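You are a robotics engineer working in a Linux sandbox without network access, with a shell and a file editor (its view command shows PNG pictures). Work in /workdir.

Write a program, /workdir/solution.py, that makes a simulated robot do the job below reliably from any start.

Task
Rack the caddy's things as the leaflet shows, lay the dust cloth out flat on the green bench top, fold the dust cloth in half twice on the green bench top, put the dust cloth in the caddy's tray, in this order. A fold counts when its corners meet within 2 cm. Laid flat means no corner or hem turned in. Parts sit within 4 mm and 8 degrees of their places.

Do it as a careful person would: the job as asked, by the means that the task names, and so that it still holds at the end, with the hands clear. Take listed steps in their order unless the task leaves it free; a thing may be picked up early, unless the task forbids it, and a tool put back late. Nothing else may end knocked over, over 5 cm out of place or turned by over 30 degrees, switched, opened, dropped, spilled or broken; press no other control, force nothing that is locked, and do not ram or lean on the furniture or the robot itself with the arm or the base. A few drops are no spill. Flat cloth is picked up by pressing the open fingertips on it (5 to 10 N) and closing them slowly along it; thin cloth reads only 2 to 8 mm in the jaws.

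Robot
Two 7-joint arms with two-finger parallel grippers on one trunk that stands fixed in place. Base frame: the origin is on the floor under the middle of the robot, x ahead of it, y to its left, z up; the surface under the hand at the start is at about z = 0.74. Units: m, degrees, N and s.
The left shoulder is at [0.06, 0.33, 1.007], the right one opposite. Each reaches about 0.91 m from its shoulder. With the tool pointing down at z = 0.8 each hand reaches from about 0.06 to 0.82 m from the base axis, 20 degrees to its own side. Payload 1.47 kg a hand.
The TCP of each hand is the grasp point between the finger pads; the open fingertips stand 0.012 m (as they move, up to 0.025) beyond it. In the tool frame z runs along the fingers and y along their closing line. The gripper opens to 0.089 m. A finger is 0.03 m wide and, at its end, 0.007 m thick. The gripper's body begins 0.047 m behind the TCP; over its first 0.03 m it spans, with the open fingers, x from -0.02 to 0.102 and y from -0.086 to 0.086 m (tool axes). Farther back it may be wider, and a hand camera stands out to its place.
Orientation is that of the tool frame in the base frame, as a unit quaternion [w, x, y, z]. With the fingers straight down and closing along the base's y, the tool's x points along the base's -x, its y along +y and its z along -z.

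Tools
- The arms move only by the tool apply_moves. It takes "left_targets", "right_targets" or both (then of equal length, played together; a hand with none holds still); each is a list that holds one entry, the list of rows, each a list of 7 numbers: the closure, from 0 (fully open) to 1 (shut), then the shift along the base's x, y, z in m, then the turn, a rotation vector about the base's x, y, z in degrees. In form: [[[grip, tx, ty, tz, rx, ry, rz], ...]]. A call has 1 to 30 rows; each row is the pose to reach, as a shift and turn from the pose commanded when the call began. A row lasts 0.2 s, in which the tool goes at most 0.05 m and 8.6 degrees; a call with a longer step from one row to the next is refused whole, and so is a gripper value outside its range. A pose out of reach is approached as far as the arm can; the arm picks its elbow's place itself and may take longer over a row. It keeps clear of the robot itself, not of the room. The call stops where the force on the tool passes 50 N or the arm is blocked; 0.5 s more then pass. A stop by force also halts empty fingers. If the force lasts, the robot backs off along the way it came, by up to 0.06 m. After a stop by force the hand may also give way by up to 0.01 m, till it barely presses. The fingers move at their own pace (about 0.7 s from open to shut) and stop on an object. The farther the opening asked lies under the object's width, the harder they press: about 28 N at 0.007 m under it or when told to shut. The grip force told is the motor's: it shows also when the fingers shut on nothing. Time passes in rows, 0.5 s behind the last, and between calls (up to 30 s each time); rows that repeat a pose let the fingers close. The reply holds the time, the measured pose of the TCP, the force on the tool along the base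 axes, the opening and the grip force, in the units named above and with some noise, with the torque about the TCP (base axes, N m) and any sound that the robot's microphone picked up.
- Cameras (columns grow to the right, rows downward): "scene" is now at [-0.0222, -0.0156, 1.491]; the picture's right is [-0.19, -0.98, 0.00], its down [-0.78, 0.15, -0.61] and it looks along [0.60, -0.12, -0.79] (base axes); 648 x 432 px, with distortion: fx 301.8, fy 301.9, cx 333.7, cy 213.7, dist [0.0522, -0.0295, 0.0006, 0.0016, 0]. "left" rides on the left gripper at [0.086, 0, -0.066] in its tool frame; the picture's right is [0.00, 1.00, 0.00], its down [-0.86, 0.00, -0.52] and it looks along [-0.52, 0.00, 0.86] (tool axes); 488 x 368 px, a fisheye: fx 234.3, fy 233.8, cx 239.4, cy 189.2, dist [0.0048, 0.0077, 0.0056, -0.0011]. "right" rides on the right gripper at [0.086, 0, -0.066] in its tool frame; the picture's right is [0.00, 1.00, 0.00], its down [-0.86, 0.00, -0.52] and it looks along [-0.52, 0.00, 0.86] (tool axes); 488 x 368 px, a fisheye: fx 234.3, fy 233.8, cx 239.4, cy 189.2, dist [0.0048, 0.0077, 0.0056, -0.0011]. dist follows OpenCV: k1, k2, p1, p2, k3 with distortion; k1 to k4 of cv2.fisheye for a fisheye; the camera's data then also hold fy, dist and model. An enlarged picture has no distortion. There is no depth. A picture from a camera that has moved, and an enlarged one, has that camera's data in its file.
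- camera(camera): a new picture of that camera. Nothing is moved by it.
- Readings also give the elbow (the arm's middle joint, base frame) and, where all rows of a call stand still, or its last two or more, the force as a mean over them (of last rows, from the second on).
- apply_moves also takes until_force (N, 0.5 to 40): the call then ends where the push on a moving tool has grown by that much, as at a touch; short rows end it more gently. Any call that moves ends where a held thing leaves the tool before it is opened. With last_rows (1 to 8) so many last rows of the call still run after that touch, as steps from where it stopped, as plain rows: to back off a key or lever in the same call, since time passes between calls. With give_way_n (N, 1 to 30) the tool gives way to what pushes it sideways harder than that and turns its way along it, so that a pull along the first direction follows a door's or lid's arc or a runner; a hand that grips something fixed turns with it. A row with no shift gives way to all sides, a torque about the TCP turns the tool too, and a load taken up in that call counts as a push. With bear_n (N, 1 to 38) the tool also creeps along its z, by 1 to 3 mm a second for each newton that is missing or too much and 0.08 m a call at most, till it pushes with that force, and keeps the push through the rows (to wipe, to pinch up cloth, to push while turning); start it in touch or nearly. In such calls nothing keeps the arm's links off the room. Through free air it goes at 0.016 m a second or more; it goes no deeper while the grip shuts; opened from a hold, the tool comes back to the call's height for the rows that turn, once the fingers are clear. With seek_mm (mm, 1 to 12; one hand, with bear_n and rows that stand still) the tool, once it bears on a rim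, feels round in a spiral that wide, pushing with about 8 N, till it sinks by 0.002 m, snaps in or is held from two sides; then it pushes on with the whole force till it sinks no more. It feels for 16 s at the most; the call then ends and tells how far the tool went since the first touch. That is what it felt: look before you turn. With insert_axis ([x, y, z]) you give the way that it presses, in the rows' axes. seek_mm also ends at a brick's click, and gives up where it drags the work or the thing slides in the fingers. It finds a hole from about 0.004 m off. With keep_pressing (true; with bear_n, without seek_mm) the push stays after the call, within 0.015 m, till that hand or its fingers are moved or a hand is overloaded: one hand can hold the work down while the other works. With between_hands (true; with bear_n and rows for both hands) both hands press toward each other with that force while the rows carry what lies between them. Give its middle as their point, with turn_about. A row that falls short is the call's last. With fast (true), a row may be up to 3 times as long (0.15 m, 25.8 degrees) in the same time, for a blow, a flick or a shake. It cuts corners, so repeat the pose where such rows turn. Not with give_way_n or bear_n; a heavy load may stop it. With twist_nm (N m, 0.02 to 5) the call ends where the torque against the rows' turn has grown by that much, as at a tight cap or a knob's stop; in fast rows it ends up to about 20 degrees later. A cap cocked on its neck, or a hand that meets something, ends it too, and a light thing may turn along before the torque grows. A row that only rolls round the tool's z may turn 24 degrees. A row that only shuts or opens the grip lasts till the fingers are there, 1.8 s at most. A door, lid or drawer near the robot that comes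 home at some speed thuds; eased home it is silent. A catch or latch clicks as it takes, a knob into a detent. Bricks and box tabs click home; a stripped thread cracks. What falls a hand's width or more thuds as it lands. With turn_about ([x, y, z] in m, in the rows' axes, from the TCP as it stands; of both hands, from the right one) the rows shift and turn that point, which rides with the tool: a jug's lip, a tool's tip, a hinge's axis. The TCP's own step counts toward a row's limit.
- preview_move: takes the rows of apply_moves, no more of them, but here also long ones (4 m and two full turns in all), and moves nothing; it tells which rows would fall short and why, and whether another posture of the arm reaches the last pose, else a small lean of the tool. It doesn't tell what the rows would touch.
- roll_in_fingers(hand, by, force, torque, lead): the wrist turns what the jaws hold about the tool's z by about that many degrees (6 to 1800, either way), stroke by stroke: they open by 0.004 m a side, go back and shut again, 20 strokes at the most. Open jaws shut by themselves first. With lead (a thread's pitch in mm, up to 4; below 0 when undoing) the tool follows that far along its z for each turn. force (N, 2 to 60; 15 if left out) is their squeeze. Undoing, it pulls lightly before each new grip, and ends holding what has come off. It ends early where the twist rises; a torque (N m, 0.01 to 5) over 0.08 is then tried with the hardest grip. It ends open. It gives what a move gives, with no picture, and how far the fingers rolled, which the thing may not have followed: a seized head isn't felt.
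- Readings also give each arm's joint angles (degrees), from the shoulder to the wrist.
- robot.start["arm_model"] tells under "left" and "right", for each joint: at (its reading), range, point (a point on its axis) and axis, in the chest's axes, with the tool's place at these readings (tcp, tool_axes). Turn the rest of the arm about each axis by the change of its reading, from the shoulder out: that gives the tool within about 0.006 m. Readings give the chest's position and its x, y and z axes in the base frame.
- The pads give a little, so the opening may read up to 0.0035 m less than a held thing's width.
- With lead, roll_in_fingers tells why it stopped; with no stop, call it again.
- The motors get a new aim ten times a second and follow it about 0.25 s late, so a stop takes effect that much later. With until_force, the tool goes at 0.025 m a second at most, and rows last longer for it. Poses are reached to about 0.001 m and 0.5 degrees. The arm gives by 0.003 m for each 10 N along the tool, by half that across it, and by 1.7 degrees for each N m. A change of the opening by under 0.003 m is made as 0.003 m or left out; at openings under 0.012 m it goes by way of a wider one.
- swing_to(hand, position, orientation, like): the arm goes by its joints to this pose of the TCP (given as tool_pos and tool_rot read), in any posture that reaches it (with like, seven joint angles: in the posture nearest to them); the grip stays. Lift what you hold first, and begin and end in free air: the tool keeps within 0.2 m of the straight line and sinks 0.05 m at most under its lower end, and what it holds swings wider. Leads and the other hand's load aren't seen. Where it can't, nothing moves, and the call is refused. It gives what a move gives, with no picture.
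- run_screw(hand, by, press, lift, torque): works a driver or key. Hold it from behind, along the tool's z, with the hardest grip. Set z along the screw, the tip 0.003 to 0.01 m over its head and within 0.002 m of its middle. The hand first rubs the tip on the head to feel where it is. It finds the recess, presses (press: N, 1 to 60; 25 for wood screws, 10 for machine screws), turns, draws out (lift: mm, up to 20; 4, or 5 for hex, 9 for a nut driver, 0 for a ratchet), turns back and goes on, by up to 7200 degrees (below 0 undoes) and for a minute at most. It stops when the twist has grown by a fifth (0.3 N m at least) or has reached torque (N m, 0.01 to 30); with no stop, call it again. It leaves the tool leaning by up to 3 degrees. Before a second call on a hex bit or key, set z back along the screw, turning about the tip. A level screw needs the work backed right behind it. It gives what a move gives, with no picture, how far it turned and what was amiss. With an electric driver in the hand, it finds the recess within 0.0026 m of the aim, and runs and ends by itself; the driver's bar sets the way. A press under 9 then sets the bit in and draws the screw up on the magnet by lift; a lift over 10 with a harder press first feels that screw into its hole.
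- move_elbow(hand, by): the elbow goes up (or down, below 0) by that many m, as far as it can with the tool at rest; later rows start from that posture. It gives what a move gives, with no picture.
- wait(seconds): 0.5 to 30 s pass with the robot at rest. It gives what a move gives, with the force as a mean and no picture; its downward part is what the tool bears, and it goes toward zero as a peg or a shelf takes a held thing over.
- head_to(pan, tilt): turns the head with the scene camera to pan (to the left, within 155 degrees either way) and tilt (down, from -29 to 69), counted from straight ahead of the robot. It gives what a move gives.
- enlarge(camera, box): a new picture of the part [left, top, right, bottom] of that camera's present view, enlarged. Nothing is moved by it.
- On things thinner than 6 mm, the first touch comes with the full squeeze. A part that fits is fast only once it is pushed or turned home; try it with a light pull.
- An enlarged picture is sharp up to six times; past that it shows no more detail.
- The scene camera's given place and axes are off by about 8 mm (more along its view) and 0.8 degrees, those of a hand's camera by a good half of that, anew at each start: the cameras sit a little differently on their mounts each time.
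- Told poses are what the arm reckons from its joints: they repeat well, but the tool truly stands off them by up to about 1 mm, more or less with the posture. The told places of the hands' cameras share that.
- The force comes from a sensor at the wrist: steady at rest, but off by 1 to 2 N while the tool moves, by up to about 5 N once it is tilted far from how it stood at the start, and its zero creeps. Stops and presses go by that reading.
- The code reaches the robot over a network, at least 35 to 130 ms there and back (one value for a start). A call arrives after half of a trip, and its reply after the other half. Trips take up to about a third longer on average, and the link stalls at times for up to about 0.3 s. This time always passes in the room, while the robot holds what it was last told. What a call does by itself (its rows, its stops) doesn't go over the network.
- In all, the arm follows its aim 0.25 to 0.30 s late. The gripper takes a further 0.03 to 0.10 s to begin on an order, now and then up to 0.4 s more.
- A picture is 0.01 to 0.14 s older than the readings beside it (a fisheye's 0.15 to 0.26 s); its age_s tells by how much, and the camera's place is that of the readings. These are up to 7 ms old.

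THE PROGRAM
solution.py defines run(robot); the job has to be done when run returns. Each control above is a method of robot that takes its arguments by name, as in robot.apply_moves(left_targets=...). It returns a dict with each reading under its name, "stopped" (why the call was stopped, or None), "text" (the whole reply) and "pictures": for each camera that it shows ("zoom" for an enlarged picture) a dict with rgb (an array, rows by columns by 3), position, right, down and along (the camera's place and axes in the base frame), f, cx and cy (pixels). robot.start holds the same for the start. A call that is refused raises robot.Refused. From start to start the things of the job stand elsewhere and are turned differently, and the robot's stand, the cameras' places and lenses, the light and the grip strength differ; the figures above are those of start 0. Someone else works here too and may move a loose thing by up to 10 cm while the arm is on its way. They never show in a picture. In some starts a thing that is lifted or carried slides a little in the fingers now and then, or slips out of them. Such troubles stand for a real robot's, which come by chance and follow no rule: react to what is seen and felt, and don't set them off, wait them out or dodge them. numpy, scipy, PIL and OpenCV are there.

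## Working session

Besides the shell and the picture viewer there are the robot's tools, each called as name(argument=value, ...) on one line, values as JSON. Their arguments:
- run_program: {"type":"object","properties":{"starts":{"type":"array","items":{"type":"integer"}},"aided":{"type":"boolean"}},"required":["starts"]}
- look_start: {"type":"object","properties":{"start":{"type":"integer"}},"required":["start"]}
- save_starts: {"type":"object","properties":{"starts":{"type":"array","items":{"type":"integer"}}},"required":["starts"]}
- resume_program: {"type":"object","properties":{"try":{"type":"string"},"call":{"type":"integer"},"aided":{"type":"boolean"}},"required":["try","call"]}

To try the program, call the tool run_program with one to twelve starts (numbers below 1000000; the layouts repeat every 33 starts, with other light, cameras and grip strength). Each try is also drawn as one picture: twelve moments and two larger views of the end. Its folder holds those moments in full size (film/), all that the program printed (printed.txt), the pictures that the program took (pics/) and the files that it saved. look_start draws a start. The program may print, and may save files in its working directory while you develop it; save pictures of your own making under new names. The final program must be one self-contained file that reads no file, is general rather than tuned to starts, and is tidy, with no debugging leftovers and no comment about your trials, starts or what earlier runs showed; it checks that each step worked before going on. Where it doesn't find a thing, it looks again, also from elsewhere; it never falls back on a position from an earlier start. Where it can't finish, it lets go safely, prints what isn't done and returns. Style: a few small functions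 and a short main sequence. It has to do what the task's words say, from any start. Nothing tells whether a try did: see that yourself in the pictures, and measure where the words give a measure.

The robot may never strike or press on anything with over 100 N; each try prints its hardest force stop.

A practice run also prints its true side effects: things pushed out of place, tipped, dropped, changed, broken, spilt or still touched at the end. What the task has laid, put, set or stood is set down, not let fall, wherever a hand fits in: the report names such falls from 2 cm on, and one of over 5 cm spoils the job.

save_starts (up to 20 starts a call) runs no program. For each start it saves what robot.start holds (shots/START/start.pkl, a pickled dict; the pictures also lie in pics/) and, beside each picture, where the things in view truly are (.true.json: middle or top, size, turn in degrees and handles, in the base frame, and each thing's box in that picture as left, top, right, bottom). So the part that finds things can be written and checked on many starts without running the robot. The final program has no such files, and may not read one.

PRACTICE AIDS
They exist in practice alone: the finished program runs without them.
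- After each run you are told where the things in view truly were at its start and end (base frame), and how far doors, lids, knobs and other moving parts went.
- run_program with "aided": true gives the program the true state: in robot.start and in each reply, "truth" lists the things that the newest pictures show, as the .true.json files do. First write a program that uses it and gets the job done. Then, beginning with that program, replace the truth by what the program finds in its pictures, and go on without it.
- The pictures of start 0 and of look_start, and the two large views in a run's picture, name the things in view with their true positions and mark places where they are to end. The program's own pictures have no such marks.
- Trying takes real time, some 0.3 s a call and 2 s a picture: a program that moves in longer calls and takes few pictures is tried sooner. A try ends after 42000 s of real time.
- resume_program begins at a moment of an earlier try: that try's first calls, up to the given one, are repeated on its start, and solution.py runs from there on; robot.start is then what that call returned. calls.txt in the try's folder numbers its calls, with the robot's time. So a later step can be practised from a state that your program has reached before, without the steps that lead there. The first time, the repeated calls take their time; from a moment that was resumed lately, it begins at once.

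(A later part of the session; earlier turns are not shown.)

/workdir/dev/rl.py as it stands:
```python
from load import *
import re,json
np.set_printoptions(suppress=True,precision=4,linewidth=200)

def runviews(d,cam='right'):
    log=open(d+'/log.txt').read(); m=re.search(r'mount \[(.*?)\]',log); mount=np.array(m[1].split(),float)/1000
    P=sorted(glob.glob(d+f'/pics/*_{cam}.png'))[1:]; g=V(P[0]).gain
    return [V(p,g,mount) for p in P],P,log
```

```bash
cd /workdir; cat dev/src/b_vision.py dev/src/d_rack.py; cat dev/br.py
```

```text
# ------------------------------------------------------------------- vision

BENCH_COLOUR = np.array([105, 120, 85], np.float32)  # all pictures are balanced to this


class View:
    """A picture and its camera. mount is the camera's shift and turn from its told place."""

    def __init__(self, picture, mount):
        self.picture, self.mount = picture, mount
        self.rgb = picture["rgb"].astype(np.float32) + 1
        self.axes = np.array([picture["right"], picture["down"], picture["along"]])
        self.position = np.array(picture["position"])

    def pixels(self, points, mount=None):
        mount = self.mount if mount is None else mount
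        local = ((points - self.position) @ self.axes.T - mount[:3]) @ Rotation.from_rotvec(mount[3:]).as_matrix()
        flat = local[..., :2] / np.maximum(local[..., 2:], 1e-3)
        radius = np.linalg.norm(flat, axis=-1, keepdims=True) + 1e-9
        model, k = self.picture.get("model"), self.picture.get("dist")
        if model == "fisheye":
            angle = np.arctan(radius)
            flat = flat * angle / radius * np.polyval([*k[::-1], 1], angle ** 2)
        elif model == "radial":
            square, skew = np.minimum(radius ** 2, 2.5), np.array([k[3], k[2]])
            flat = flat * (np.polyval([k[4], k[1], k[0], 1], square) + 2 * (flat @ skew)[..., None]) + square * skew
        focus = [self.picture["f"], self.picture.get("fy", self.picture["f"])]
        return flat * focus + [self.picture["cx"], self.picture["cy"]]

    def plan(self, points, z):
        """The colours at these points of a level plane; black outside the picture."""
        pixels = self.pixels(np.dstack([points, np.full(points.shape[:2], z)]))
        return cv2.remap(self.rgb, pixels.astype(np.float32), None, cv2.INTER_LINEAR)


def grid(centre, half, cell):
    """Points of a level rectangle: x along the columns, y along the rows."""
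    x, y = (np.arange(-h, h, cell) for h in np.broadcast_to(half, 2))
    return np.dstack(np.meshgrid(x, y)) + centre


def chroma(rgb):
    rgb = np.log(np.maximum(rgb, 1.0))
    return rgb[..., ::2] - rgb[..., 1:2]


def likeness(rgb, colour, spread):
    return np.exp(-0.5 * (distance(chroma(rgb), chroma(np.array(colour, float))) / spread) ** 2)


def bench_colour(view):
    """The commonest of the greener colours on the plane of the bench."""
    rgb = view.plan(grid((0.7, 0), (0.3, 0.55), 0.008), BENCH_Z).reshape(-1, 3)
    rgb = rgb[rgb.min(axis=1) > 20]
    greenness = -chroma(rgb).max(axis=1)
    return np.median(rgb[greenness > np.percentile(greenness, 98) - 0.09], axis=0)


def side_edges(corners, z, count):
    """Edge samples (x, y, z, inward x, inward y) along a face that lies left of these corners."""
    samples = []
    for a, b in zip(corners, corners[1:]):
        inward = unit(heading(np.subtract(b, a)) + 90)
        samples += [(*point, z, *inward) for point in np.linspace(a, b, count + 2)[1:-1]]
    return np.array(samples)


def box_edges(centre, half, z, count, hole=False):
    corners = centre + np.multiply(half, [(-1, -1), (1, -1), (1, 1), (-1, 1), (-1, -1)])
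    return side_edges(corners[::-1] if hole else corners, z, count)


def round_edges(centre, radius, z, count, hole=False):
    outward = unit(np.arange(count) * 360 / count).T
    return np.c_[centre + radius * outward, np.full(count, z), outward if hole else -outward]


def edges_at(edges, frame):
    return np.c_[placed(edges[:, :2], frame), edges[:, 2], turned(edges[:, 3:], frame[2])]


def match_edges(shade, points, edges, yaws):
    """For each point of a plan: how well a bright face with these edges fits there, and at what yaw."""
    cell = points[0, 1, 0] - points[0, 0, 0]
    slope = np.dstack(np.gradient(cv2.GaussianBlur(shade.astype(np.float32), (0, 0), 1.0))[::-1])
    slope /= np.linalg.norm(slope, axis=2, keepdims=True) + 4
    half = int(distance(edges[:, :2], 0).max() / cell) + 2
    scores = []
    for yaw in yaws:
        samples = edges_at(edges, (0, 0, yaw))
        kernel = np.zeros((2 * half + 1, 2 * half + 1, 2), np.float32)
        np.add.at(kernel, tuple(np.round(samples[:, 1::-1].T / cell).astype(int) + half), samples[:, 3:])
        scores.append(sum(cv2.filter2D(slope[..., i], -1, kernel[..., i], borderType=cv2.BORDER_CONSTANT)
                          for i in range(2)) / len(edges))
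    return np.max(scores, axis=0), np.array(yaws)[np.argmax(scores, axis=0)]


def trace_edges(view, shade, edges, mount, span):
    """Seeks the edges within span pixels: which are found, where, their normals, how many are in view."""
    points, inward = edges[:, :3], np.c_[edges[:, 3:], np.zeros(len(edges))]
    pixels = view.pixels(points, mount)
    along = view.pixels(points + 1e-3 * np.cross(inward, [0, 0, 1]), mount) - pixels
    along /= np.linalg.norm(along, axis=1, keepdims=True) + 1e-9
    across = along[:, ::-1] * [1, -1]
    offsets = np.arange(-span, span + 0.1, 0.5)
    lines = [pixels[:, None] + offsets[:, None] * across[:, None] + s * along[:, None] for s in (-1.5, 0, 1.5)]
    values = map_coordinates(shade, np.array(lines).T[::-1], order=1, cval=-1e4).mean(axis=2).T
    slope = np.gradient(values, 0.5, axis=1)
    peak = slope.argmax(axis=1).clip(1, len(offsets) - 2)
    before, top, after = (slope[np.arange(len(peak)), peak + d] for d in (-1, 0, 1))
    side_hidden = ((view.position - points) * inward).sum(axis=1) > -0.015
    in_view = side_hidden & (values.min(axis=1) > -300)
    found = in_view & (top > 4) & (top >= before) & (top >= after)
    offset = offsets[peak] + 0.25 * (before - after) / np.minimum(before - 2 * top + after, -1e-6)
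    return found, (pixels + offset[:, None] * across)[found], across[found], in_view.sum()


def fit_edges(views, shading, edges, frame, spans, mount_play=1e-6):
    """Fits a frame (x, y, yaw) and the camera's mount to the edges; adds the share of them that fit."""
    shades = [cv2.GaussianBlur(shading(view.rgb).astype(np.float32), (0, 0), 0.7) for view in views]
    guess = state = np.r_[frame, views[0].mount]
    play = np.r_[0.02, 0.02, 10, np.repeat([mount_play, 2 * mount_play], 3)]
    for span in spans:
        traces = [trace_edges(view, shade, edges_at(edges, state), state[3:], span) for view, shade in zip(views, shades)]

        def misses(trial):
            points = edges_at(edges, trial)[:, :3]
            return np.concatenate([((view.pixels(points[found], trial[3:]) - pixels) * normals).sum(axis=1)
                                   for view, (found, pixels, normals, _) in zip(views, traces)])

        slopes = np.array([(misses(state + change) - misses(state)) / 0.01 for change in 0.01 * np.diag(play)]).T
        for tolerance in (span / 2, span / 4, span / 8, span / 8):
            miss = misses(state)
            weighted = slopes.T / (1 + (miss / tolerance) ** 2)
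            state = state - play * np.linalg.solve(weighted @ slopes + np.eye(9), weighted @ miss + (state - guess) / play)
    return state[:3], state[3:], np.sum(abs(misses(state)) < 0.8) / max(sum(t[3] for t in traces), len(edges) / 3)


# ------------------------------------------------- sliding the caddy, racking

GRIP_DEPTH = 0.015  # of the fingertips under a thing's top
HOVER_Z = 0.89
HEADROOM = 0.018  # under a carried thing, which may slide down in the fingers
NUDGES = 0.0015 * np.array([(0, 0), (1, 0), (-1, 0), (0, 1), (0, -1), (1, 1), (-1, 1), (-1, -1), (1, -1), (2, 0), (-2, 0)])


def gaps(pose, obstacles, load=None):
    """How far each part of the upright hand, and its load, is beside and over each column."""
    jaw = pose.width / 2
    parts = [(0, 0.015, 0.015, jaw + 0.012), (0.02, 0.015, 0.015, jaw + 0.02),  # height over the tips, back, front, side
             (0.04, 0.02, 0.02, jaw + 0.035), (0.071, 0.02, 0.102, 0.086), (0.1, 0.04, 0.11, 0.086)]
    if load:
        parts.append((GRIP_DEPTH - load.height, load.radius, load.radius, load.width / 2))
    rise, back, front, side = np.array(parts).T[..., None]
    x, y = turned(obstacles[:, :2] - pose.xy, -pose.yaw).T
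    return np.hypot(x - x.clip(-back, front), y - y.clip(-side, side)) - obstacles[:, 2], pose.z + rise - obstacles[:, 3]


def clearance(pose, obstacles):
    return np.maximum(*gaps(pose, obstacles)).min()


def clearest(pose, turns, obstacles, like):
    """The pose, turned so that the hand has room and then so that its yaw is near like."""
    poses = [pose.but(yaw=wrap(pose.yaw + turn, bearing("right", pose.xy))) for turn in turns]
    return max((p for p in poses if abs(p.yaw - bearing("right", p.xy)) < 168),
               key=lambda p: min(clearance(p, obstacles), 0.012) - 1e-5 * abs(p.yaw - like))


def wall_hold(survey, shift):
    """A free hold on the tray's wall from which a pull by shift turns the caddy least."""
    def cost(pose):
        arm = pose.xy - placed(CADDY_MIDDLE, survey.frame)
        room = min(clearance(pose, survey.obstacles()[len(CADDY_COLUMNS):]), 0.008)
        out_of_reach = sum(not reaches("right", pose.moved(part * shift, 0.06)) for part in (0, 0.3, 1))
        return abs(arm @ unit(heading(shift) + 90)) - 20 * room + out_of_reach

    walls = [w for w in edges_at(CADDY_WALLS, survey.frame)[(CADDY_WALLS[:, 1] < 0.09) & (abs(CADDY_WALLS[:, :2]).min(axis=1) < 0.09)]]
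    return min((Pose(*w[:2], 0.762, heading(w[3:]) + turn, width=0.022) for w in walls for turn in (-90, 90)), key=cost)


def slide_caddy(rig, survey, goal):
    """Slides the caddy, unturned, till its origin is at the goal; gives the survey made there."""
    for _ in range(4):
        shift = goal - survey.frame[:2]
        if distance(shift, 0) < 0.012:
            return survey
        hold = wall_hold(survey, shift)
        rig.move({"right": [in_reach("right", hold.but(z=HOVER_Z + 0.02))]}, rest=1)
        frame = fit_caddy(rig.view("right"), survey.frame)
        if frame is not None and distance(frame[:2], survey.frame[:2]) < 0.004:
            rig.move({"right": [hold.moved(up=0.06), hold.moved(up=0.022)]})
            if not rig.move({"right": hold}, until_force=5):
                rig.grip("right", 0)
                rig.log(f'wall {turned(hold.xy - frame[:2], -frame[2])} shift {shift} lever {(hold.xy - placed(CADDY_MIDDLE, frame)) @ unit(heading(shift) + 90):.3f}')
                if rig.holds("right", 0.008):
                    rig.move({"right": hold.but(width=0).moved(shift)}, step=0.012)
                    rig.log('slid')
            rig.let_go("right", hold.width, HOVER_Z + 0.02)
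        survey = survey_caddy(rig, survey.frame + np.r_[rig.pose("right").xy - hold.xy, 0], survey.racked)
    raise Failed("the caddy could not be slid to its place")


def racking_spot(survey, bench_edge):
    """The nearest spot, nearer or to the right, where the upright hand reaches all over the caddy."""
    places = placed([thing.place for thing in THINGS], survey.frame)
    spots = np.vstack([places, *(spot[:2] for spot in survey.loose.values())])

    def cost(shift):
        too_far = distance(spots + shift, SHOULDER["right"][:2]).max() - 0.685
        overhang = bench_edge - shift[0] - min(placed(CADDY_MIDDLE, survey.frame)[0] - 0.08, places[:, 0].min() + 0.02)
        return distance(shift, 0) + 10 * max(too_far, 0) + 20 * max(overhang, 0)

    return survey.frame[:2] + min(-grid((0.15, 0.15), 0.15, 0.005).reshape(-1, 2), key=cost)


def take(rig, thing, survey):
    """Picks the thing up; tells whether that worked."""
    spot, top = survey.loose[thing], TRAY_Z + thing.height
    hold = Pose(*spot[:2], top - GRIP_DEPTH, spot[2], width=thing.width + 0.014)
    hold = clearest(hold, range(0, 360, 5 if thing.round else 180), survey.obstacles(spot[:2]), rig.pose("right").yaw)
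    note('take', thing.name, 'room', clearance(hold, survey.obstacles(spot[:2])), 'yaw', wrap(hold.yaw - survey.frame[2]))
    rig.move({"right": in_reach("right", hold.moved(-CAMERA_OFFSET * unit(hold.yaw)).but(z=HOVER_Z))}, rest=1)
    seen = find_top(rig.view("right"), thing, top, spot[:2], 0.01)
    if seen is None or distance(seen[:2], spot[:2]) > 0.008:
        note('NOT WHERE SEEN', SCORES[-1])
        return False
    rig.check(thing, seen)
    hold = hold.but(x=seen[0], y=seen[1], yaw=hold.yaw if thing.round else wrap(seen[2], hold.yaw, 180))
    rig.move({"right": [hold.but(z=HOVER_Z), hold.but(z=top + 0.012)]})
    if not rig.move({"right": hold}, until_force=5):
        rig.grip("right", thing.width - thing.squeeze)
        rig.log('gripped')
        if rig.holds("right", thing.width):
            return True
    rig.let_go("right", hold.width, HOVER_Z)
    return False


def carry(rig, thing, end, obstacles):
    """Carries the held thing to over this pose, on the way that lets it stay lowest."""
    start = rig.pose("right").moved(up=0.015)

    def way(via):
        poses = [Pose(*p).but(z=start.z) for p in (*np.linspace(start, via, 9), *np.linspace(via, end, 9)[1:])]
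        lifts = [np.max(HEADROOM - over, where=beside < 0.006, initial=0) for beside, over in (gaps(p, obstacles, thing) for p in poses)]
        lifts = np.maximum.accumulate([0, *lifts[1:], end.z - start.z])
        return [p.moved(up=lift) for k, p in enumerate(poses) for lift in lifts[k:k + 2]]

    def cost(poses):
        return distance(np.diff(poses, axis=0)[:, :2], 0) @ (np.array(poses)[1:, 2] - start.z + 0.03) ** 3

    vias = [start.but(x=x, y=y, yaw=yaw) for x, y in grid((start.xy + end.xy) / 2, 0.09, 0.0125).reshape(-1, 2)
            for yaw in np.linspace(start.yaw, end.yaw, 3) if reaches("right", Pose(x, y, end.z, yaw))]
    poses = min(map(way, vias), key=cost)
    rig.move({"right": [p for p, q in zip(poses, [None, *poses]) if p != q]}, step=0.025, rest=1)


def insert(rig, thing, seat):
    """Lowers the held thing into its place, feeling round for the hole or pin; tells whether it went in."""
    entry = seat.moved(up=thing.entry - thing.seat)
    rim = entry.z + 0.003
    for nudge in turned(NUDGES, seat.yaw):
        if not rig.holds("right", thing.width):
            note('LOST')
            return False
        now = rig.pose("right")
        rig.move({"right": [now.moved(up=0.004), entry.moved(nudge).but(z=min(now.z + 0.004, entry.z + HEADROOM))]})
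        if not rig.move({"right": entry.moved(nudge, -0.006)}, step=0.002, until_force=3):
            rig.move({"right": seat.moved(nudge, -0.002)}, until_force=6)
        rig.log(f'insert {nudge} {(rig.pose("right").z - seat.z) * 1000:.1f}')
        if rig.pose("right").z < min(rim - 0.0085, seat.z + 0.02):
            return True
        rim = rig.pose("right").z
        if rim > entry.z + 0.005:  # it has slid in the fingers
            break
    return False


def put(rig, thing, survey):
    """Sets the held thing down in its place or, failing that, back where it stood; tells whether it went in."""
    origin, place = rig.pose("right"), placed(thing.place, survey.frame)
    seat = Pose(*place, thing.seat + thing.height - GRIP_DEPTH, survey.frame[2], width=thing.width + 0.01)
    seat = clearest(seat, range(0, 360, 5 if thing.round else 180), survey.obstacles(place), origin.yaw)
    note('put', thing.name, 'room', clearance(seat, survey.obstacles(place)), 'yaw', wrap(seat.yaw - survey.frame[2]))
    seat = seat.but(width=origin.width)
    carry(rig, thing, seat.moved(up=thing.entry - thing.seat + HEADROOM), survey.obstacles(origin.xy))
    rig.log('carried')
    frame = fit_caddy(rig.view("right"), survey.frame)
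    shift = np.zeros(2) if frame is None else placed(thing.place, frame) - place
    note('held None (x)', shift * 1000)
    rig.check(thing, np.r_[rig.pose("right").xy, 0])
    seated = insert(rig, thing, seat.moved(0.7 * shift))
    if not seated and rig.holds("right", thing.width):
        note('PUT BACK')
        carry(rig, thing, origin.moved(up=HEADROOM), survey.obstacles(origin.xy))
        rig.move({"right": origin.moved(up=-0.012)}, step=0.002, until_force=3)
    rig.let_go("right", thing.width + 0.01, HOVER_Z)
    return seated


def rack_things(rig, survey):
    """Racks the things in the leaflet's order; gives the last survey."""
    for _ in range(2 * len(THINGS)):
        thing = next((thing for thing in THINGS if thing not in survey.racked), None)
        if thing is None:
            return survey
        if thing not in survey.loose:
            raise Failed(f"the {thing.name} was not found")
        seated = take(rig, thing, survey) and put(rig, thing, survey)
        survey = survey_caddy(rig, survey.frame, survey.racked + [thing] * seated)
    raise Failed("not all things could be racked")
"""br.py RUN [starts] [v]: one-glance log of whole runs"""
import sys,glob,re,json,numpy as np
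run=sys.argv[1]; sel=sys.argv[2].split(',') if len(sys.argv)>2 and sys.argv[2] else None; verbose=len(sys.argv)>3
def rel(l):
    C=np.array(json.loads(re.search(r'true (\[\[.*?\]\])',l)[1])); sp=max(np.linalg.norm(a-b) for a in C for b in C)
    f=lambda v:f'{v[0]},{v[1]}'+(f',z{v[2]}' if abs(v[2])>9 else '')
    if sp>300 and np.linalg.norm(C[0]-C[1])<100: return f'[{f(C[1])} {f(C[0]-C[1])} | {f(C[2])} {f(C[3]-C[2])}]'
    if sp>300: return 'flat'
    return f'[{f(C[1])}: {f(C[0]-C[1])} {f(C[2]-C[1])} {f(C[3]-C[1])}]={sp:.0f}'
for d in sorted(glob.glob(f'/workdir/runs/{run}_start*'),key=lambda d:(open(d+'/log.txt').readline(),d)):
    s=d.split('start')[1]
    if sel and s not in sel: continue
    L=open(d+'/log.txt').read().split('\n'); out=[f'== {s}({int(s)%33}) '+(L[0][8:] if L[0].startswith('VAR') else '')]; last=''; seen=''; stage=''
    takes=sum(l.startswith('take') for l in L); ins=sum(l.startswith('insert') for l in L); out.append(f'take{takes} ins{ins}')
    for l in L:
        if re.match(r'(RACKING FAILED|FAILED|PUT BACK|LOST|NOT WHERE|STOPPED|Traceback|NOTE)',l): out.append('!'+re.sub(r'STOPPED ','',l)[:70]) if 'left the tool' not in l else out.append('~') if out[-1]!='~' else 0
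        elif l.startswith('nudged'): out.append('nudged')
        elif l.startswith('taut'): out.append('lay')
        elif l.startswith('seen'): seen=l; out.append('d'+l.split('dent ')[1]) if not stage else 0
        elif l.startswith('strip'): stage='strip'; out.append('\n  strip '+str((np.array(re.findall(r'-?[\d.]+',l),float)[:2]*1000).round().astype(int)))
        elif l.startswith('lay yaw'): out.append('lay%d/%d/%d'%tuple(map(float,re.findall(r'-?[\d.]+',l))))
        elif re.match(r'  peek',l):
            if stage=='strip': out.append(rel(l)); stage='fold'
            elif verbose: out.append('p'+rel(l))
        elif re.match(r'  hem true',l) and verbose: out.append('h'+rel(l))
        elif re.match(r'   ?true',l): last=l
        elif l in('FOLD2','PUSHED'): out.append(('\n  ' if l=='FOLD2' else '')+l[0]+(rel(last) if last else '')+' '+re.sub(r'[ .]+',' ',re.search(r'size \[(.*?)\]',seen)[1]).strip().replace(' ','x'))
        elif re.match('INTRAY|HOME',l): out.append(l[0]+(rel(l) if l[0]=='I' else '='+l.split()[-1])+' o'+re.search(r'open 0(\S+)',l)[1])
    print(*out)
```

```bash
cd /workdir; dev/py br.py 024
```

```text
== 14(14) 0 take9 ins19 ~ !LOST lay d87 d11 
  strip [ -9 -40] [11,123 2,9 | -26,-212 2,6] 
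  F[11,123: 2,9 -6,-5 13,3]=21 166x155 P[-19,139: 3,9 -8,-2 13,4,z12]=23 157x158 lay2/-21/90 I[-67,77: 6,9 -5,3 17,12]=24 o.22 H=23 o.22
== 18(18) 0 take9 ins8 lay d79 d11 
  strip [ -8 -19] [12,145 1,8 | -26,-187 2,0] 
  F[8,144: 1,8 -2,-4 6,2]=14 168x158 P[-17,153: 2,8 -2,-2 6,3]=11 167x159 lay6/-3/-90 I[72,-76: 1,-6 2,1 -1,-7]=9 o.21 H=8 o.22
== 20(20) 0 take8 ins12 lay d83 d14 
  strip [-10 -32] [10,132 3,10 | -32,-201 3,5] 
  F[8,132: 3,11 -3,-3 4,2]=16 162x159 P[-22,144: 4,10 -4,-1 2,4,z11]=15 161x159 lay-90/-5/-90 I[94,-73: -2,-13 0,-3 -7,-9]=13 o.21 H=13 o.22
== 29(29) 0 take9 ins9 ~ !LOST lay d78 d12 
  strip [-7 18] [11,170 6,20 | -11,-164 -11,14] 
  F[10,168: 6,20 26,24 17,15]=35 164x170 P[-24,169: 6,19 26,23 15,14]=35 162x172 lay-52/-12/90 I[-85,64: 5,20 24,28 13,14]=37 o.23 H=38 o.23
== 5(5) 0 take8 ins9 lay d86 d12 
  strip [-10 -29] [7,134 3,9 | -29,-199 -2,3] 
  F[0,129: 2,9 -1,7 4,12]=13 168x159 !FAILED the cloth was not found
== 7(7) 0 take8 ins9 lay d95 d12 
  strip [-13 -16] [5,146 0,7 | -29,-190 8,2] 
  F[5,144: 0,8 5,-5,z10 24,6]=25 160x156 P[-31,133: 1,7 5,-4,z21 23,8,z15]=29 160x159 lay10/-4/-90 I[109,-84,z12: 2,-2 -10,-4 -28,-14]=33 o.23 H=33 o.23
== 38(5) 1 take8 ins11 lay d82 d13 
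  strip [ -9 -32] [10,132 0,8 | -28,-199 1,-1] 
  F[8,132: 0,9 -5,-5 5,4]=18 166x159 P[-20,141: 1,8 -6,-4 5,6]=18 163x160 lay-110/-10/-90 I[80,-85,z18: 4,-7,z-11 5,1 -1,-10]=17 o.24 H=18 o.24
== 44(11) 1 take10 ins13 ~ !LOST ~ !LOST lay d84 d11 
  strip [-12 -97] [9,67 3,10 | -34,-265 4,3] 
  F[6,65: 4,10 -15,1 -3,5]=21 176x154 P[-11,73: 5,9 -14,2 -2,5]=20 174x156 lay-36/-17/0 I[-57,-68: 67,50 -19,-7 -33,-1]=112 o.25 H=112 o.25
== 47(14) 1 take8 ins9 lay d80 d12 
  strip [ -8 -32] [12,133 1,10 | -30,-200 3,4] 
  F[10,131: 2,10 6,-3 13,0]=18 163x158 P[-24,137: 4,9 4,-2,z13 12,1,z17]=23 151x158 lay3/-22/90 I[-63,87: -7,2 3,-1 7,3]=16 o.25 H=16 o.25
== 50(17) 1 take8 ins20 lay d85 d12 
  strip [-6 18] [15,181 2,10 | -27,-150 2,2] 
  F[14,180: 2,10 -2,1 1,5]=12 168x160 P[-20,192: 3,9 -1,2 2,7]=11 162x161 lay-4/-10/90 I[-73,77: 5,6 -1,6 4,13]=14 o.22 H=14 o.22
== 59(26) 1 take9 ins10 ~ !LOST lay d82 d11 
  strip [ -7 -51] [12,112 3,6 | -25,-222 14,-1] 
  F[12,112: 2,7 1,-8 22,1]=23 164x157 P[-21,130: 3,7 -2,-5 22,-1,z14]=26 151x158 lay5/-9/0 I[-80,-78,z17: -5,4,z-13 -2,1 -5,23]=24 o.21 H=23 o.21
== 63(30) 1 take8 ins8 lay d85 d12 
  strip [ -9 -37] [10,127 4,8 | -28,-207 1,4] 
  F[8,124: 4,9 -1,5 8,4]=10 167x162 P[-20,129: 4,8 -1,7 6,3]=9 165x163 lay40/-16/90 I[-69,84,z13: 4,5 1,12 2,5]=12 o.21 H=12 o.22
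```

```bash
cd /workdir; ls runs/024_start59/pics | tail -22; cat dev/pk.py; cat dev/plans.py; dev/py pk.py 024 59,29,7,18 0 2 1.0
```

```text
279_zoom.json
279_zoom.png
284_zoom.json
284_zoom.png
288_zoom.json
288_zoom.png
293_right.json
293_right.png
296_zoom.json
296_zoom.png
298_zoom.json
298_zoom.png
300_zoom.json
300_zoom.png
304_zoom.json
304_zoom.png
306_right.json
306_right.png
315_right.json
315_right.png
317_zoom.json
317_zoom.png
"""pk.py RUN starts idx ncols scale: scene zooms only"""
import sys,glob,json
from cam import *
ims=[]
for s in sys.argv[2].split(','):
    fs=[f for f in sorted(glob.glob(f'/workdir/runs/{sys.argv[1]}_start{s}/pics/*zoom.png')) if json.load(open(f[:-4]+'.json'))['position'][2]>1.3]
    for i in map(int,sys.argv[3].split(',')):
        try: f=fs[i]
        except IndexError: ims.append(np.zeros_like(ims[-1])); continue
        im=cv2.imread(f); k=float(sys.argv[5])*640/im.shape[1]
        im=cv2.resize(im,None,fx=k,fy=k,interpolation=cv2.INTER_AREA); cv2.putText(im,s+':'+f.split('/')[-1][:3],(3,14),0,0.45,(0,255,255),1); ims.append(im)
cv2.imwrite('/tmp/a.png',tile(ims,int(sys.argv[4])))
"""plans.py RUN starts(comma) idx(comma) ncols scale: plan views of look_down pictures"""
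from rl import *
import sys
from cam import tile
ims=[]; run=sys.argv[1]
for s in sys.argv[2].split(','):
    d=f'/workdir/runs/{run}_start{s}'; log=open(d+'/log.txt').read()
    mount=np.array(re.search(r'mount \[(.*?)\]',log)[1].split(),float)/1000
    g=V(sorted(glob.glob(d+'/pics/*_right.png'))[1]).gain
    Z=[(z,json.load(open(z[:-4]+'.json'))) for z in sorted(glob.glob(d+'/pics/*_zoom.png'))]
    Z=[(z,j) for z,j in Z if j['position'][2]<1.3]
    for i in map(int,sys.argv[3].split(',')):
        if i>=len(Z): ims.append(np.zeros_like(ims[-1])); continue
        z,j=Z[i]; v=V(z,g,mount); c=np.array(j['position'][:2])+np.array(j['along'][:2])/-j['along'][2]*(j['position'][2]-.74)*.6
        try: c=Outline(v,c,.745).centre
        except Exception: pass
        r=float(sys.argv[6]) if len(sys.argv)>6 else .22
        P=grid(c,r,.001/float(sys.argv[5])); im=v.plan(P,.745).clip(0,255).astype(np.uint8)[...,::-1].transpose(1,0,2)[::-1,::-1].copy()
        cv2.putText(im,f"{s}:{z.split('/')[-1][:3]}",(3,14),0,0.45,(0,255,255),1); ims.append(im)
cv2.imwrite('/tmp/a.png',tile(ims,int(sys.argv[4])))
```

View /tmp/a.png

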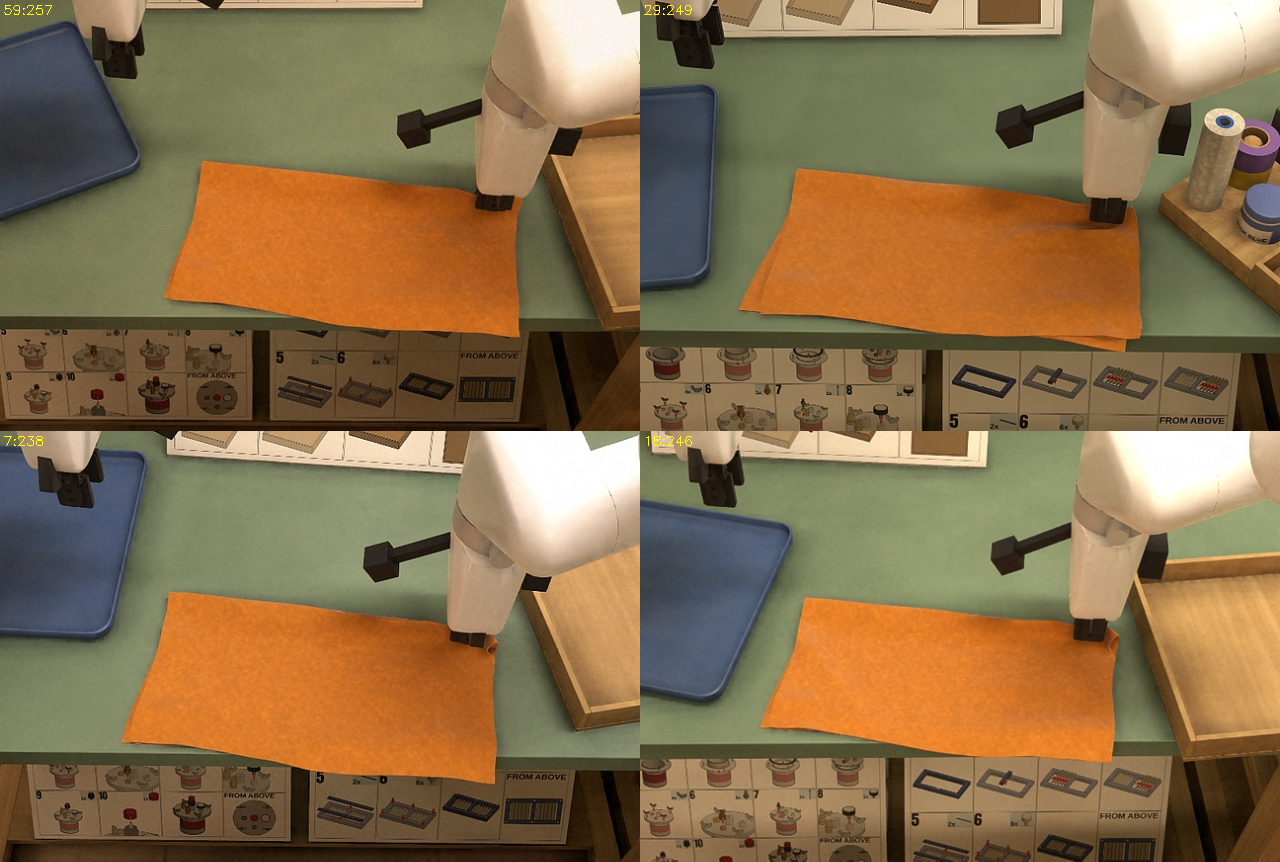

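```bash
cd /workdir; cat dev/st4.py; dev/py st4.py 021,022,023,024; grep -n "pinched" runs/024_start{59,29,7,18,20}/log.txt | cut -c1-330
```

```text
import sys,glob,re,json,numpy as np
for run in sys.argv[1].split(','):
  for d in sorted(glob.glob(f'/workdir/runs/{run}_start*')):
    L=open(d+'/log.txt').read().split('\n')
    if 'FLAT' not in L: continue
    i=L.index('FLAT'); x0=float([l for l in L if l.startswith('zone')][0].split()[-1]); T=lambda l:np.array(json.loads(re.search(r'true (\[\[.*?\]\])',l)[1]))
    C=T(L[i-1]); p=[l for l in L[i:] if l.startswith('pinched')]; S=T([l for l in L[i:] if l.startswith('  peek')][0]); o=[run,d.split('start')[1].rjust(3),len(p)]
    for h,a,b in(('l',0,1),('r',3,2)):
        m=re.search(h+r':(\[.*?\]) (\[.*?\]) F(\[.*?\]) T(\[.*?\]) w(\S+) g(\S+)',p[0]); H=(np.array(json.loads(m[1]))-[x0,0,.74])*1000
        o+=['|',h,'near%d len%d'%(C[b][0],C[a][0]-C[b][0]),'off%+.0f'%(H[0]-(C[a][0]+C[b][0])/2),'in%.0f'%abs(H[1]-(C[a][1]+C[b][1])/2),'w%.1f'%(float(m[5])*1000),'g'+m[6][:-2],'->',*(S[a]-S[b])[:2]]
    print(*o)
021   0 1 | l near7 len342 off-7 in22 w2.4 g27 -> 1 6 | r near9 len340 off-6 in23 w2.4 g28 -> 5 -1
021  14 1 | l near5 len342 off-3 in21 w2.4 g28 -> 8 9 | r near2 len342 off-6 in24 w2.8 g4 -> 0 8
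021  25 1 | l near3 len341 off-4 in22 w2.4 g27 -> 3 11 | r near6 len342 off-6 in22 w2.9 g13 -> 3 3
021  28 1 | l near3 len342 off-5 in23 w2.3 g28 -> 2 8 | r near9 len339 off-7 in23 w2.3 g27 -> 3 0
021  36 1 | l near7 len342 off-5 in21 w3.2 g2 -> 0 10 | r near9 len341 off-5 in22 w2.8 g3 -> 0 3
021  38 1 | l near9 len338 off-4 in24 w2.4 g28 -> 24 8 | r near9 len341 off-5 in22 w2.4 g28 -> 2 11
021  44 1 | l near4 len342 off-6 in22 w2.3 g27 -> 11 28 | r near7 len342 off-9 in22 w2.3 g28 -> -25 27
021  51 1 | l near6 len343 off-5 in23 w2.7 g11 -> 1 11 | r near12 len341 off-7 in23 w2.4 g27 -> 2 4
021  52 1 | l near8 len342 off-1 in21 w2.4 g24 -> 21 7 | r near11 len341 off-2 in23 w2.4 g24 -> 4 9
021  59 1 | l near7 len342 off-3 in23 w2.3 g27 -> 18 4 | r near13 len339 off-5 in21 w2.3 g27 -> 8 4
021   7 1 | l near2 len342 off-7 in23 w3.1 g3 -> 1 20 | r near4 len342 off-9 in24 w2.8 g9 -> -6 17
021   9 1 | l near1 len342 off-2 in23 w3.2 g3 -> 2 12 | r near9 len340 off-8 in24 w2.9 g2 -> 0 5
023  11 1 | l near8 len342 off-4 in22 w2.5 g28 -> 3 12 | r near9 len341 off-4 in22 w2.7 g7 -> 0 4
023  13 1 | l near5 len343 off-3 in24 w2.9 g12 -> 2 9 | r near11 len342 off-6 in21 w2.4 g27 -> 2 4
023  14 1 | l near4 len342 off-0 in20 w2.4 g27 -> 2 10 | r near7 len342 off-6 in24 w2.4 g28 -> 3 4
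023  23 1 | l near7 len343 off-6 in23 w2.9 g11 -> 1 10 | r near10 len341 off-7 in23 w2.3 g28 -> 2 2
023  28 1 | l near3 len343 off-6 in22 w2.3 g28 -> 5 8 | r near6 len340 off-7 in22 w2.3 g26 -> 5 0
023  38 1 | l near7 len339 off-2 in24 w2.4 g27 -> 2 11 | r near9 len341 off-3 in22 w2.4 g12 -> 0 2
023  44 1 | l near4 len343 off-6 in23 w2.9 g11 -> 0 9 | r near8 len340 off-7 in21 w2.3 g28 -> 1 2
023  47 1 | l near10 len341 off-4 in23 w2.4 g28 -> 2 13 | r near8 len342 off-3 in20 w2.4 g28 -> 0 6
023  50 1 | l near7 len343 off-1 in23 w2.3 g26 -> 4 10 | r near11 len340 off-2 in23 w2.3 g24 -> -2 1
023  52 1 | l near7 len342 off-4 in24 w2.4 g24 -> 3 9 | r near11 len339 off-4 in21 w2.4 g24 -> 1 2
023  59 1 | l near7 len342 off-3 in22 w2.3 g28 -> 2 9 | r near14 len339 off-6 in22 w2.3 g27 -> 1 4
023   7 1 | l near3 len342 off-8 in22 w3.1 g1 -> -1 7 | r near7 len339 off-10 in24 w2.5 g22 -> 5 -3
024  14 1 | l near3 len343 off-1 in22 w2.4 g28 -> 2 9 | r near4 len342 off-7 in23 w2.4 g28 -> 2 6
024  18 1 | l near3 len343 off-7 in24 w2.3 g23 -> 1 8 | r near3 len340 off-5 in23 w2.3 g23 -> 2 0
024  20 1 | l near4 len343 off-5 in22 w2.4 g27 -> 3 10 | r near6 len342 off-5 in23 w2.4 g27 -> 3 5
024  29 1 | l near-1 len342 off-4 in22 w2.5 g27 -> 6 20 | r near9 len340 off-3 in24 w2.5 g27 -> -11 14
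024  38 1 | l near8 len339 off-6 in24 w2.7 g8 -> 0 8 | r near8 len340 off-4 in22 w2.4 g27 -> 1 -1
024  44 1 | l near6 len342 off-7 in23 w2.3 g27 -> 3 10 | r near8 len341 off-10 in21 w2.9 g8 -> 4 3
024  47 1 | l near6 len342 off-3 in24 w2.4 g28 -> 1 10 | r near5 len343 off-2 in22 w2.4 g27 -> 3 4
024   5 1 | l near7 len339 off-4 in22 w2.4 g28 -> 3 9 | r near7 len340 off-5 in24 w2.4 g27 -> -2 3
024  50 1 | l near9 len343 off-2 in22 w2.3 g25 -> 2 10 | r near6 len341 off-1 in23 w2.3 g25 -> 2 2
024  59 1 | l near7 len342 off-4 in22 w2.3 g27 -> 3 6 | r near11 len341 off-4 in22 w2.3 g27 -> 14 -1
024  63 1 | l near6 len343 off-5 in20 w2.5 g24 -> 4 8 | r near10 len341 off-6 in24 w2.5 g10 -> 1 4
024   7 1 | l near4 len343 off-8 in24 w2.8 g3 -> 0 7 | r near8 len342 off-8 in24 w2.5 g21 -> 8 2
runs/024_start59/log.txt:135:pinched t=334.0 l:[0.5478, 0.3655, 0.7703] [117.0, -0.0, -0.0] F[0.4, -0.3, -0.6] T[0.05, 0.05, 0.0] w0.0026 g4.6 r:[0.5908, 0.2044, 0.7739] [113.0, -12.0, 30.0] F[0.3, -1.6, -1.7] T[0.3, 0.06, -0.03] w0.0036 g3.0 
runs/024_start59/log.txt:146:pinched t=404.2 l:[0.5754, 0.0736, 0.7648] [-90.0, 0.0, -0.0] F[0.3, -0.6, -0.8] T[0.07, 0.07, 0.0] w0.0023 g27.3 r:[0.5782, -0.2195, 0.7672] [91.0, 0.0, -0.0] F[-0.3, -0.4, -0.5] T[0.07, -0.05, 0.01] w0.0023 g27.6 
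runs/024_start29/log.txt:133:pinched t=311.6 l:[0.5816, 0.4322, 0.7701] [99.0, 0.0, -0.0] F[-0.3, 0.1, -0.1] T[-0.03, -0.04, 0.0] w0.0028 g4.8 r:[0.5756, 0.2655, 0.7746] [99.0, -4.0, 30.0] F[0.0, 0.0, -0.2] T[-0.01, 0.01, 0.03] w0.0031 g5.1 
runs/024_start29/log.txt:143:pinched t=384.6 l:[0.6674, 0.1363, 0.765] [-88.0, 0.0, -0.0] F[-0.3, -0.4, -0.1] T[-0.03, -0.03, 0.0] w0.0025 g27.9 r:[0.6767, -0.1538, 0.7664] [92.0, 0.0, 0.0] F[-0.2, 0.2, 0.6] T[0.04, -0.03, 0.0] w0.0025 g27.9 
runs/024_start7/log.txt:124:pinched t=302.7 l:[0.539, 0.3799, 0.7709] [89.0, 0.0, 0.0] F[0.0, -0.3, -0.2] T[0.03, -0.01, 0.01] w0.0031 g3.7 r:[0.5007, 0.2169, 0.7728] [88.0, 1.0, 30.0] F[-0.2, -0.1, -0.3] T[0.05, -0.05, -0.02] w0.0037 g5.4 
runs/024_start7/log.txt:134:pinched t=370.3 l:[0.5187, 0.108, 0.7661] [-89.0, -0.0, 0.0] F[0.0, -0.1, -0.6] T[-0.01, -0.01, 0.0] w0.0028 g3.8 r:[0.5222, -0.1823, 0.7648] [91.0, 0.0, 0.0] F[-0.4, 0.0, -0.1] T[0.03, -0.06, 0.01] w0.0025 g21.6 
runs/024_start18/log.txt:126:pinched t=304.1 l:[0.6498, 0.38, 0.7699] [78.0, 0.0, -0.0] F[0.2, -0.2, 0.0] T[0.04, 0.03, -0.01] w0.0029 g3.9 r:[0.5839, 0.225, 0.7734] [78.0, 6.0, 29.0] F[-0.8, -0.2, 0.4] T[0.01, -0.09, -0.06] w0.0029 g2.6 
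runs/024_start18/log.txt:136:pinched t=377.2 l:[0.6687, 0.107, 0.7644] [-90.0, -0.0, 0.0] F[0.6, -0.1, 0.0] T[0.01, 0.11, -0.01] w0.0023 g23.0 r:[0.6688, -0.1831, 0.7652] [90.0, -0.0, -0.0] F[-0.5, -0.3, 0.0] T[0.07, -0.05, 0.0] w0.0023 g23.0 
runs/024_start20/log.txt:117:pinched t=301.6 l:[0.481, 0.473, 0.7708] [84.0, 0.0, -0.0] F[-0.8, 0.3, -0.5] T[-0.04, -0.12, 0.0] w0.0027 g3.9 r:[0.4296, 0.3118, 0.7741] [83.0, 3.0, 30.0] F[-0.1, 0.3, 0.0] T[-0.04, -0.01, -0.01] w0.0032 g6.0 
runs/024_start20/log.txt:127:pinched t=369.1 l:[0.5218, 0.0904, 0.7667] [-90.0, 0.0, 0.0] F[-0.4, 0.6, -0.6] T[-0.1, -0.04, -0.01] w0.0024 g27.9 r:[0.5233, -0.201, 0.767] [91.0, 0.0, -0.0] F[0.1, 0.1, -0.1] T[0.0, 0.03, 0.0] w0.0024 g27.4 
```

```bash
cd /workdir; cat > dev/st5.py <<'E'
"""st5.py RUN: pair c3-c2 through fold 2"""
import sys,glob,re,json,numpy as np
for run in sys.argv[1].split(','):
  for d in sorted(glob.glob(f'/workdir/runs/{run}_start*')):
    L=open(d+'/log.txt').read().split('\n')
    i=[k for k,l in enumerate(L) if l.startswith('strip')]
    if not i: continue
    T=[np.array(json.loads(re.search(r'true (\[\[.*?\]\])',l)[1])) for l in L[i[0]:] if re.match(r'  (peek|hem|) ?true',l)][:5]
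    print(run,d.split('start')[1].rjust(3),*[','.join(map(str,C[3]-C[2])).ljust(11) for C in T],'| c2',T[3][2]-T[3][1],T[4][2]-T[3][2],'c3',T[4][3]-T[3][3],'c1',(T[4][1]-T[0][1])[:2])
E
dev/py st5.py 024; dev/py pk.py 024 14,7,50,18 1,2 4 0.55
```

```text
024  14 2,6,-4      5,0,-11     7,-2,-10    7,2,-10     19,8,4      | c2 [21 -8 39] [-28   4 -34] c3 [-16  10 -20] c1 [0 0]
024  18 2,0,-1      4,0,-5      6,-2,-3     6,4,-4      8,6,0       | c2 [12 -9 37] [-18   5 -33] c3 [-16   7 -29] c1 [-4 -1]
024  20 3,5,-6      5,5,-5      2,-2,-7     5,0,-5      7,5,2       | c2 [12 -5 37] [-17   2 -33] c3 [-15   7 -26] c1 [-2  0]
024  29 -11,14,-6   -8,15,4     -15,-2,-2   -5,-8,9     -9,-9,7     | c2 [30 21 20] [ -5   3 -20] c3 [ -9   2 -22] c1 [-1 -2]
024  38 1,-1,-1     4,-1,-5     7,-2,-2     6,6,-4      10,9,-3     | c2 [ 12 -10  39] [-20   6 -31] c3 [-16   9 -30] c1 [-2  0]
024  44 4,3,-8      4,5,-6      4,-1,-6     5,0,-4      12,4,4      | c2 [11 -6 39] [-29   6 -39] c3 [-22  10 -31] c1 [-3 -2]
024  47 3,4,-4      2,3,-6      3,-1,-6     4,2,-5      7,3,1       | c2 [ 23 -12  37] [-17   9 -30] c3 [-14  10 -24] c1 [-2 -2]
024   5 -2,3,-4     2,2,-3      2,-1,-3     3,2,-3      5,5,0       | c2 [18 -1 40] [-24   6 -38] c3 [-22   9 -35] c1 [-7 -5]
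024  50 2,2,-1      2,3,-4      2,-1,-2     3,2,-2      3,4,-1      | c2 [12 -1 31] [-15   2 -27] c3 [-15   4 -26] c1 [-1 -1]
024  59 14,-1,1     14,-3,-12   17,-3,-5    13,9,-12    21,9,0      | c2 [ 15 -11  37] [-15   3 -28] c3 [ -7   3 -16] c1 [0 0]
024  63 1,4,-2      4,3,-5      3,-2,-5     5,1,-4      9,-1,4      | c2 [15 -3 37] [-17   8 -35] c3 [-13   6 -27] c1 [-2 -3]
024   7 8,2,0       12,-1,-12   15,-3,-6    12,8,-11    19,11,-4    | c2 [18 -5 32] [-13   0 -22] c3 [ -6   3 -15] c1 [ 0 -2]
```

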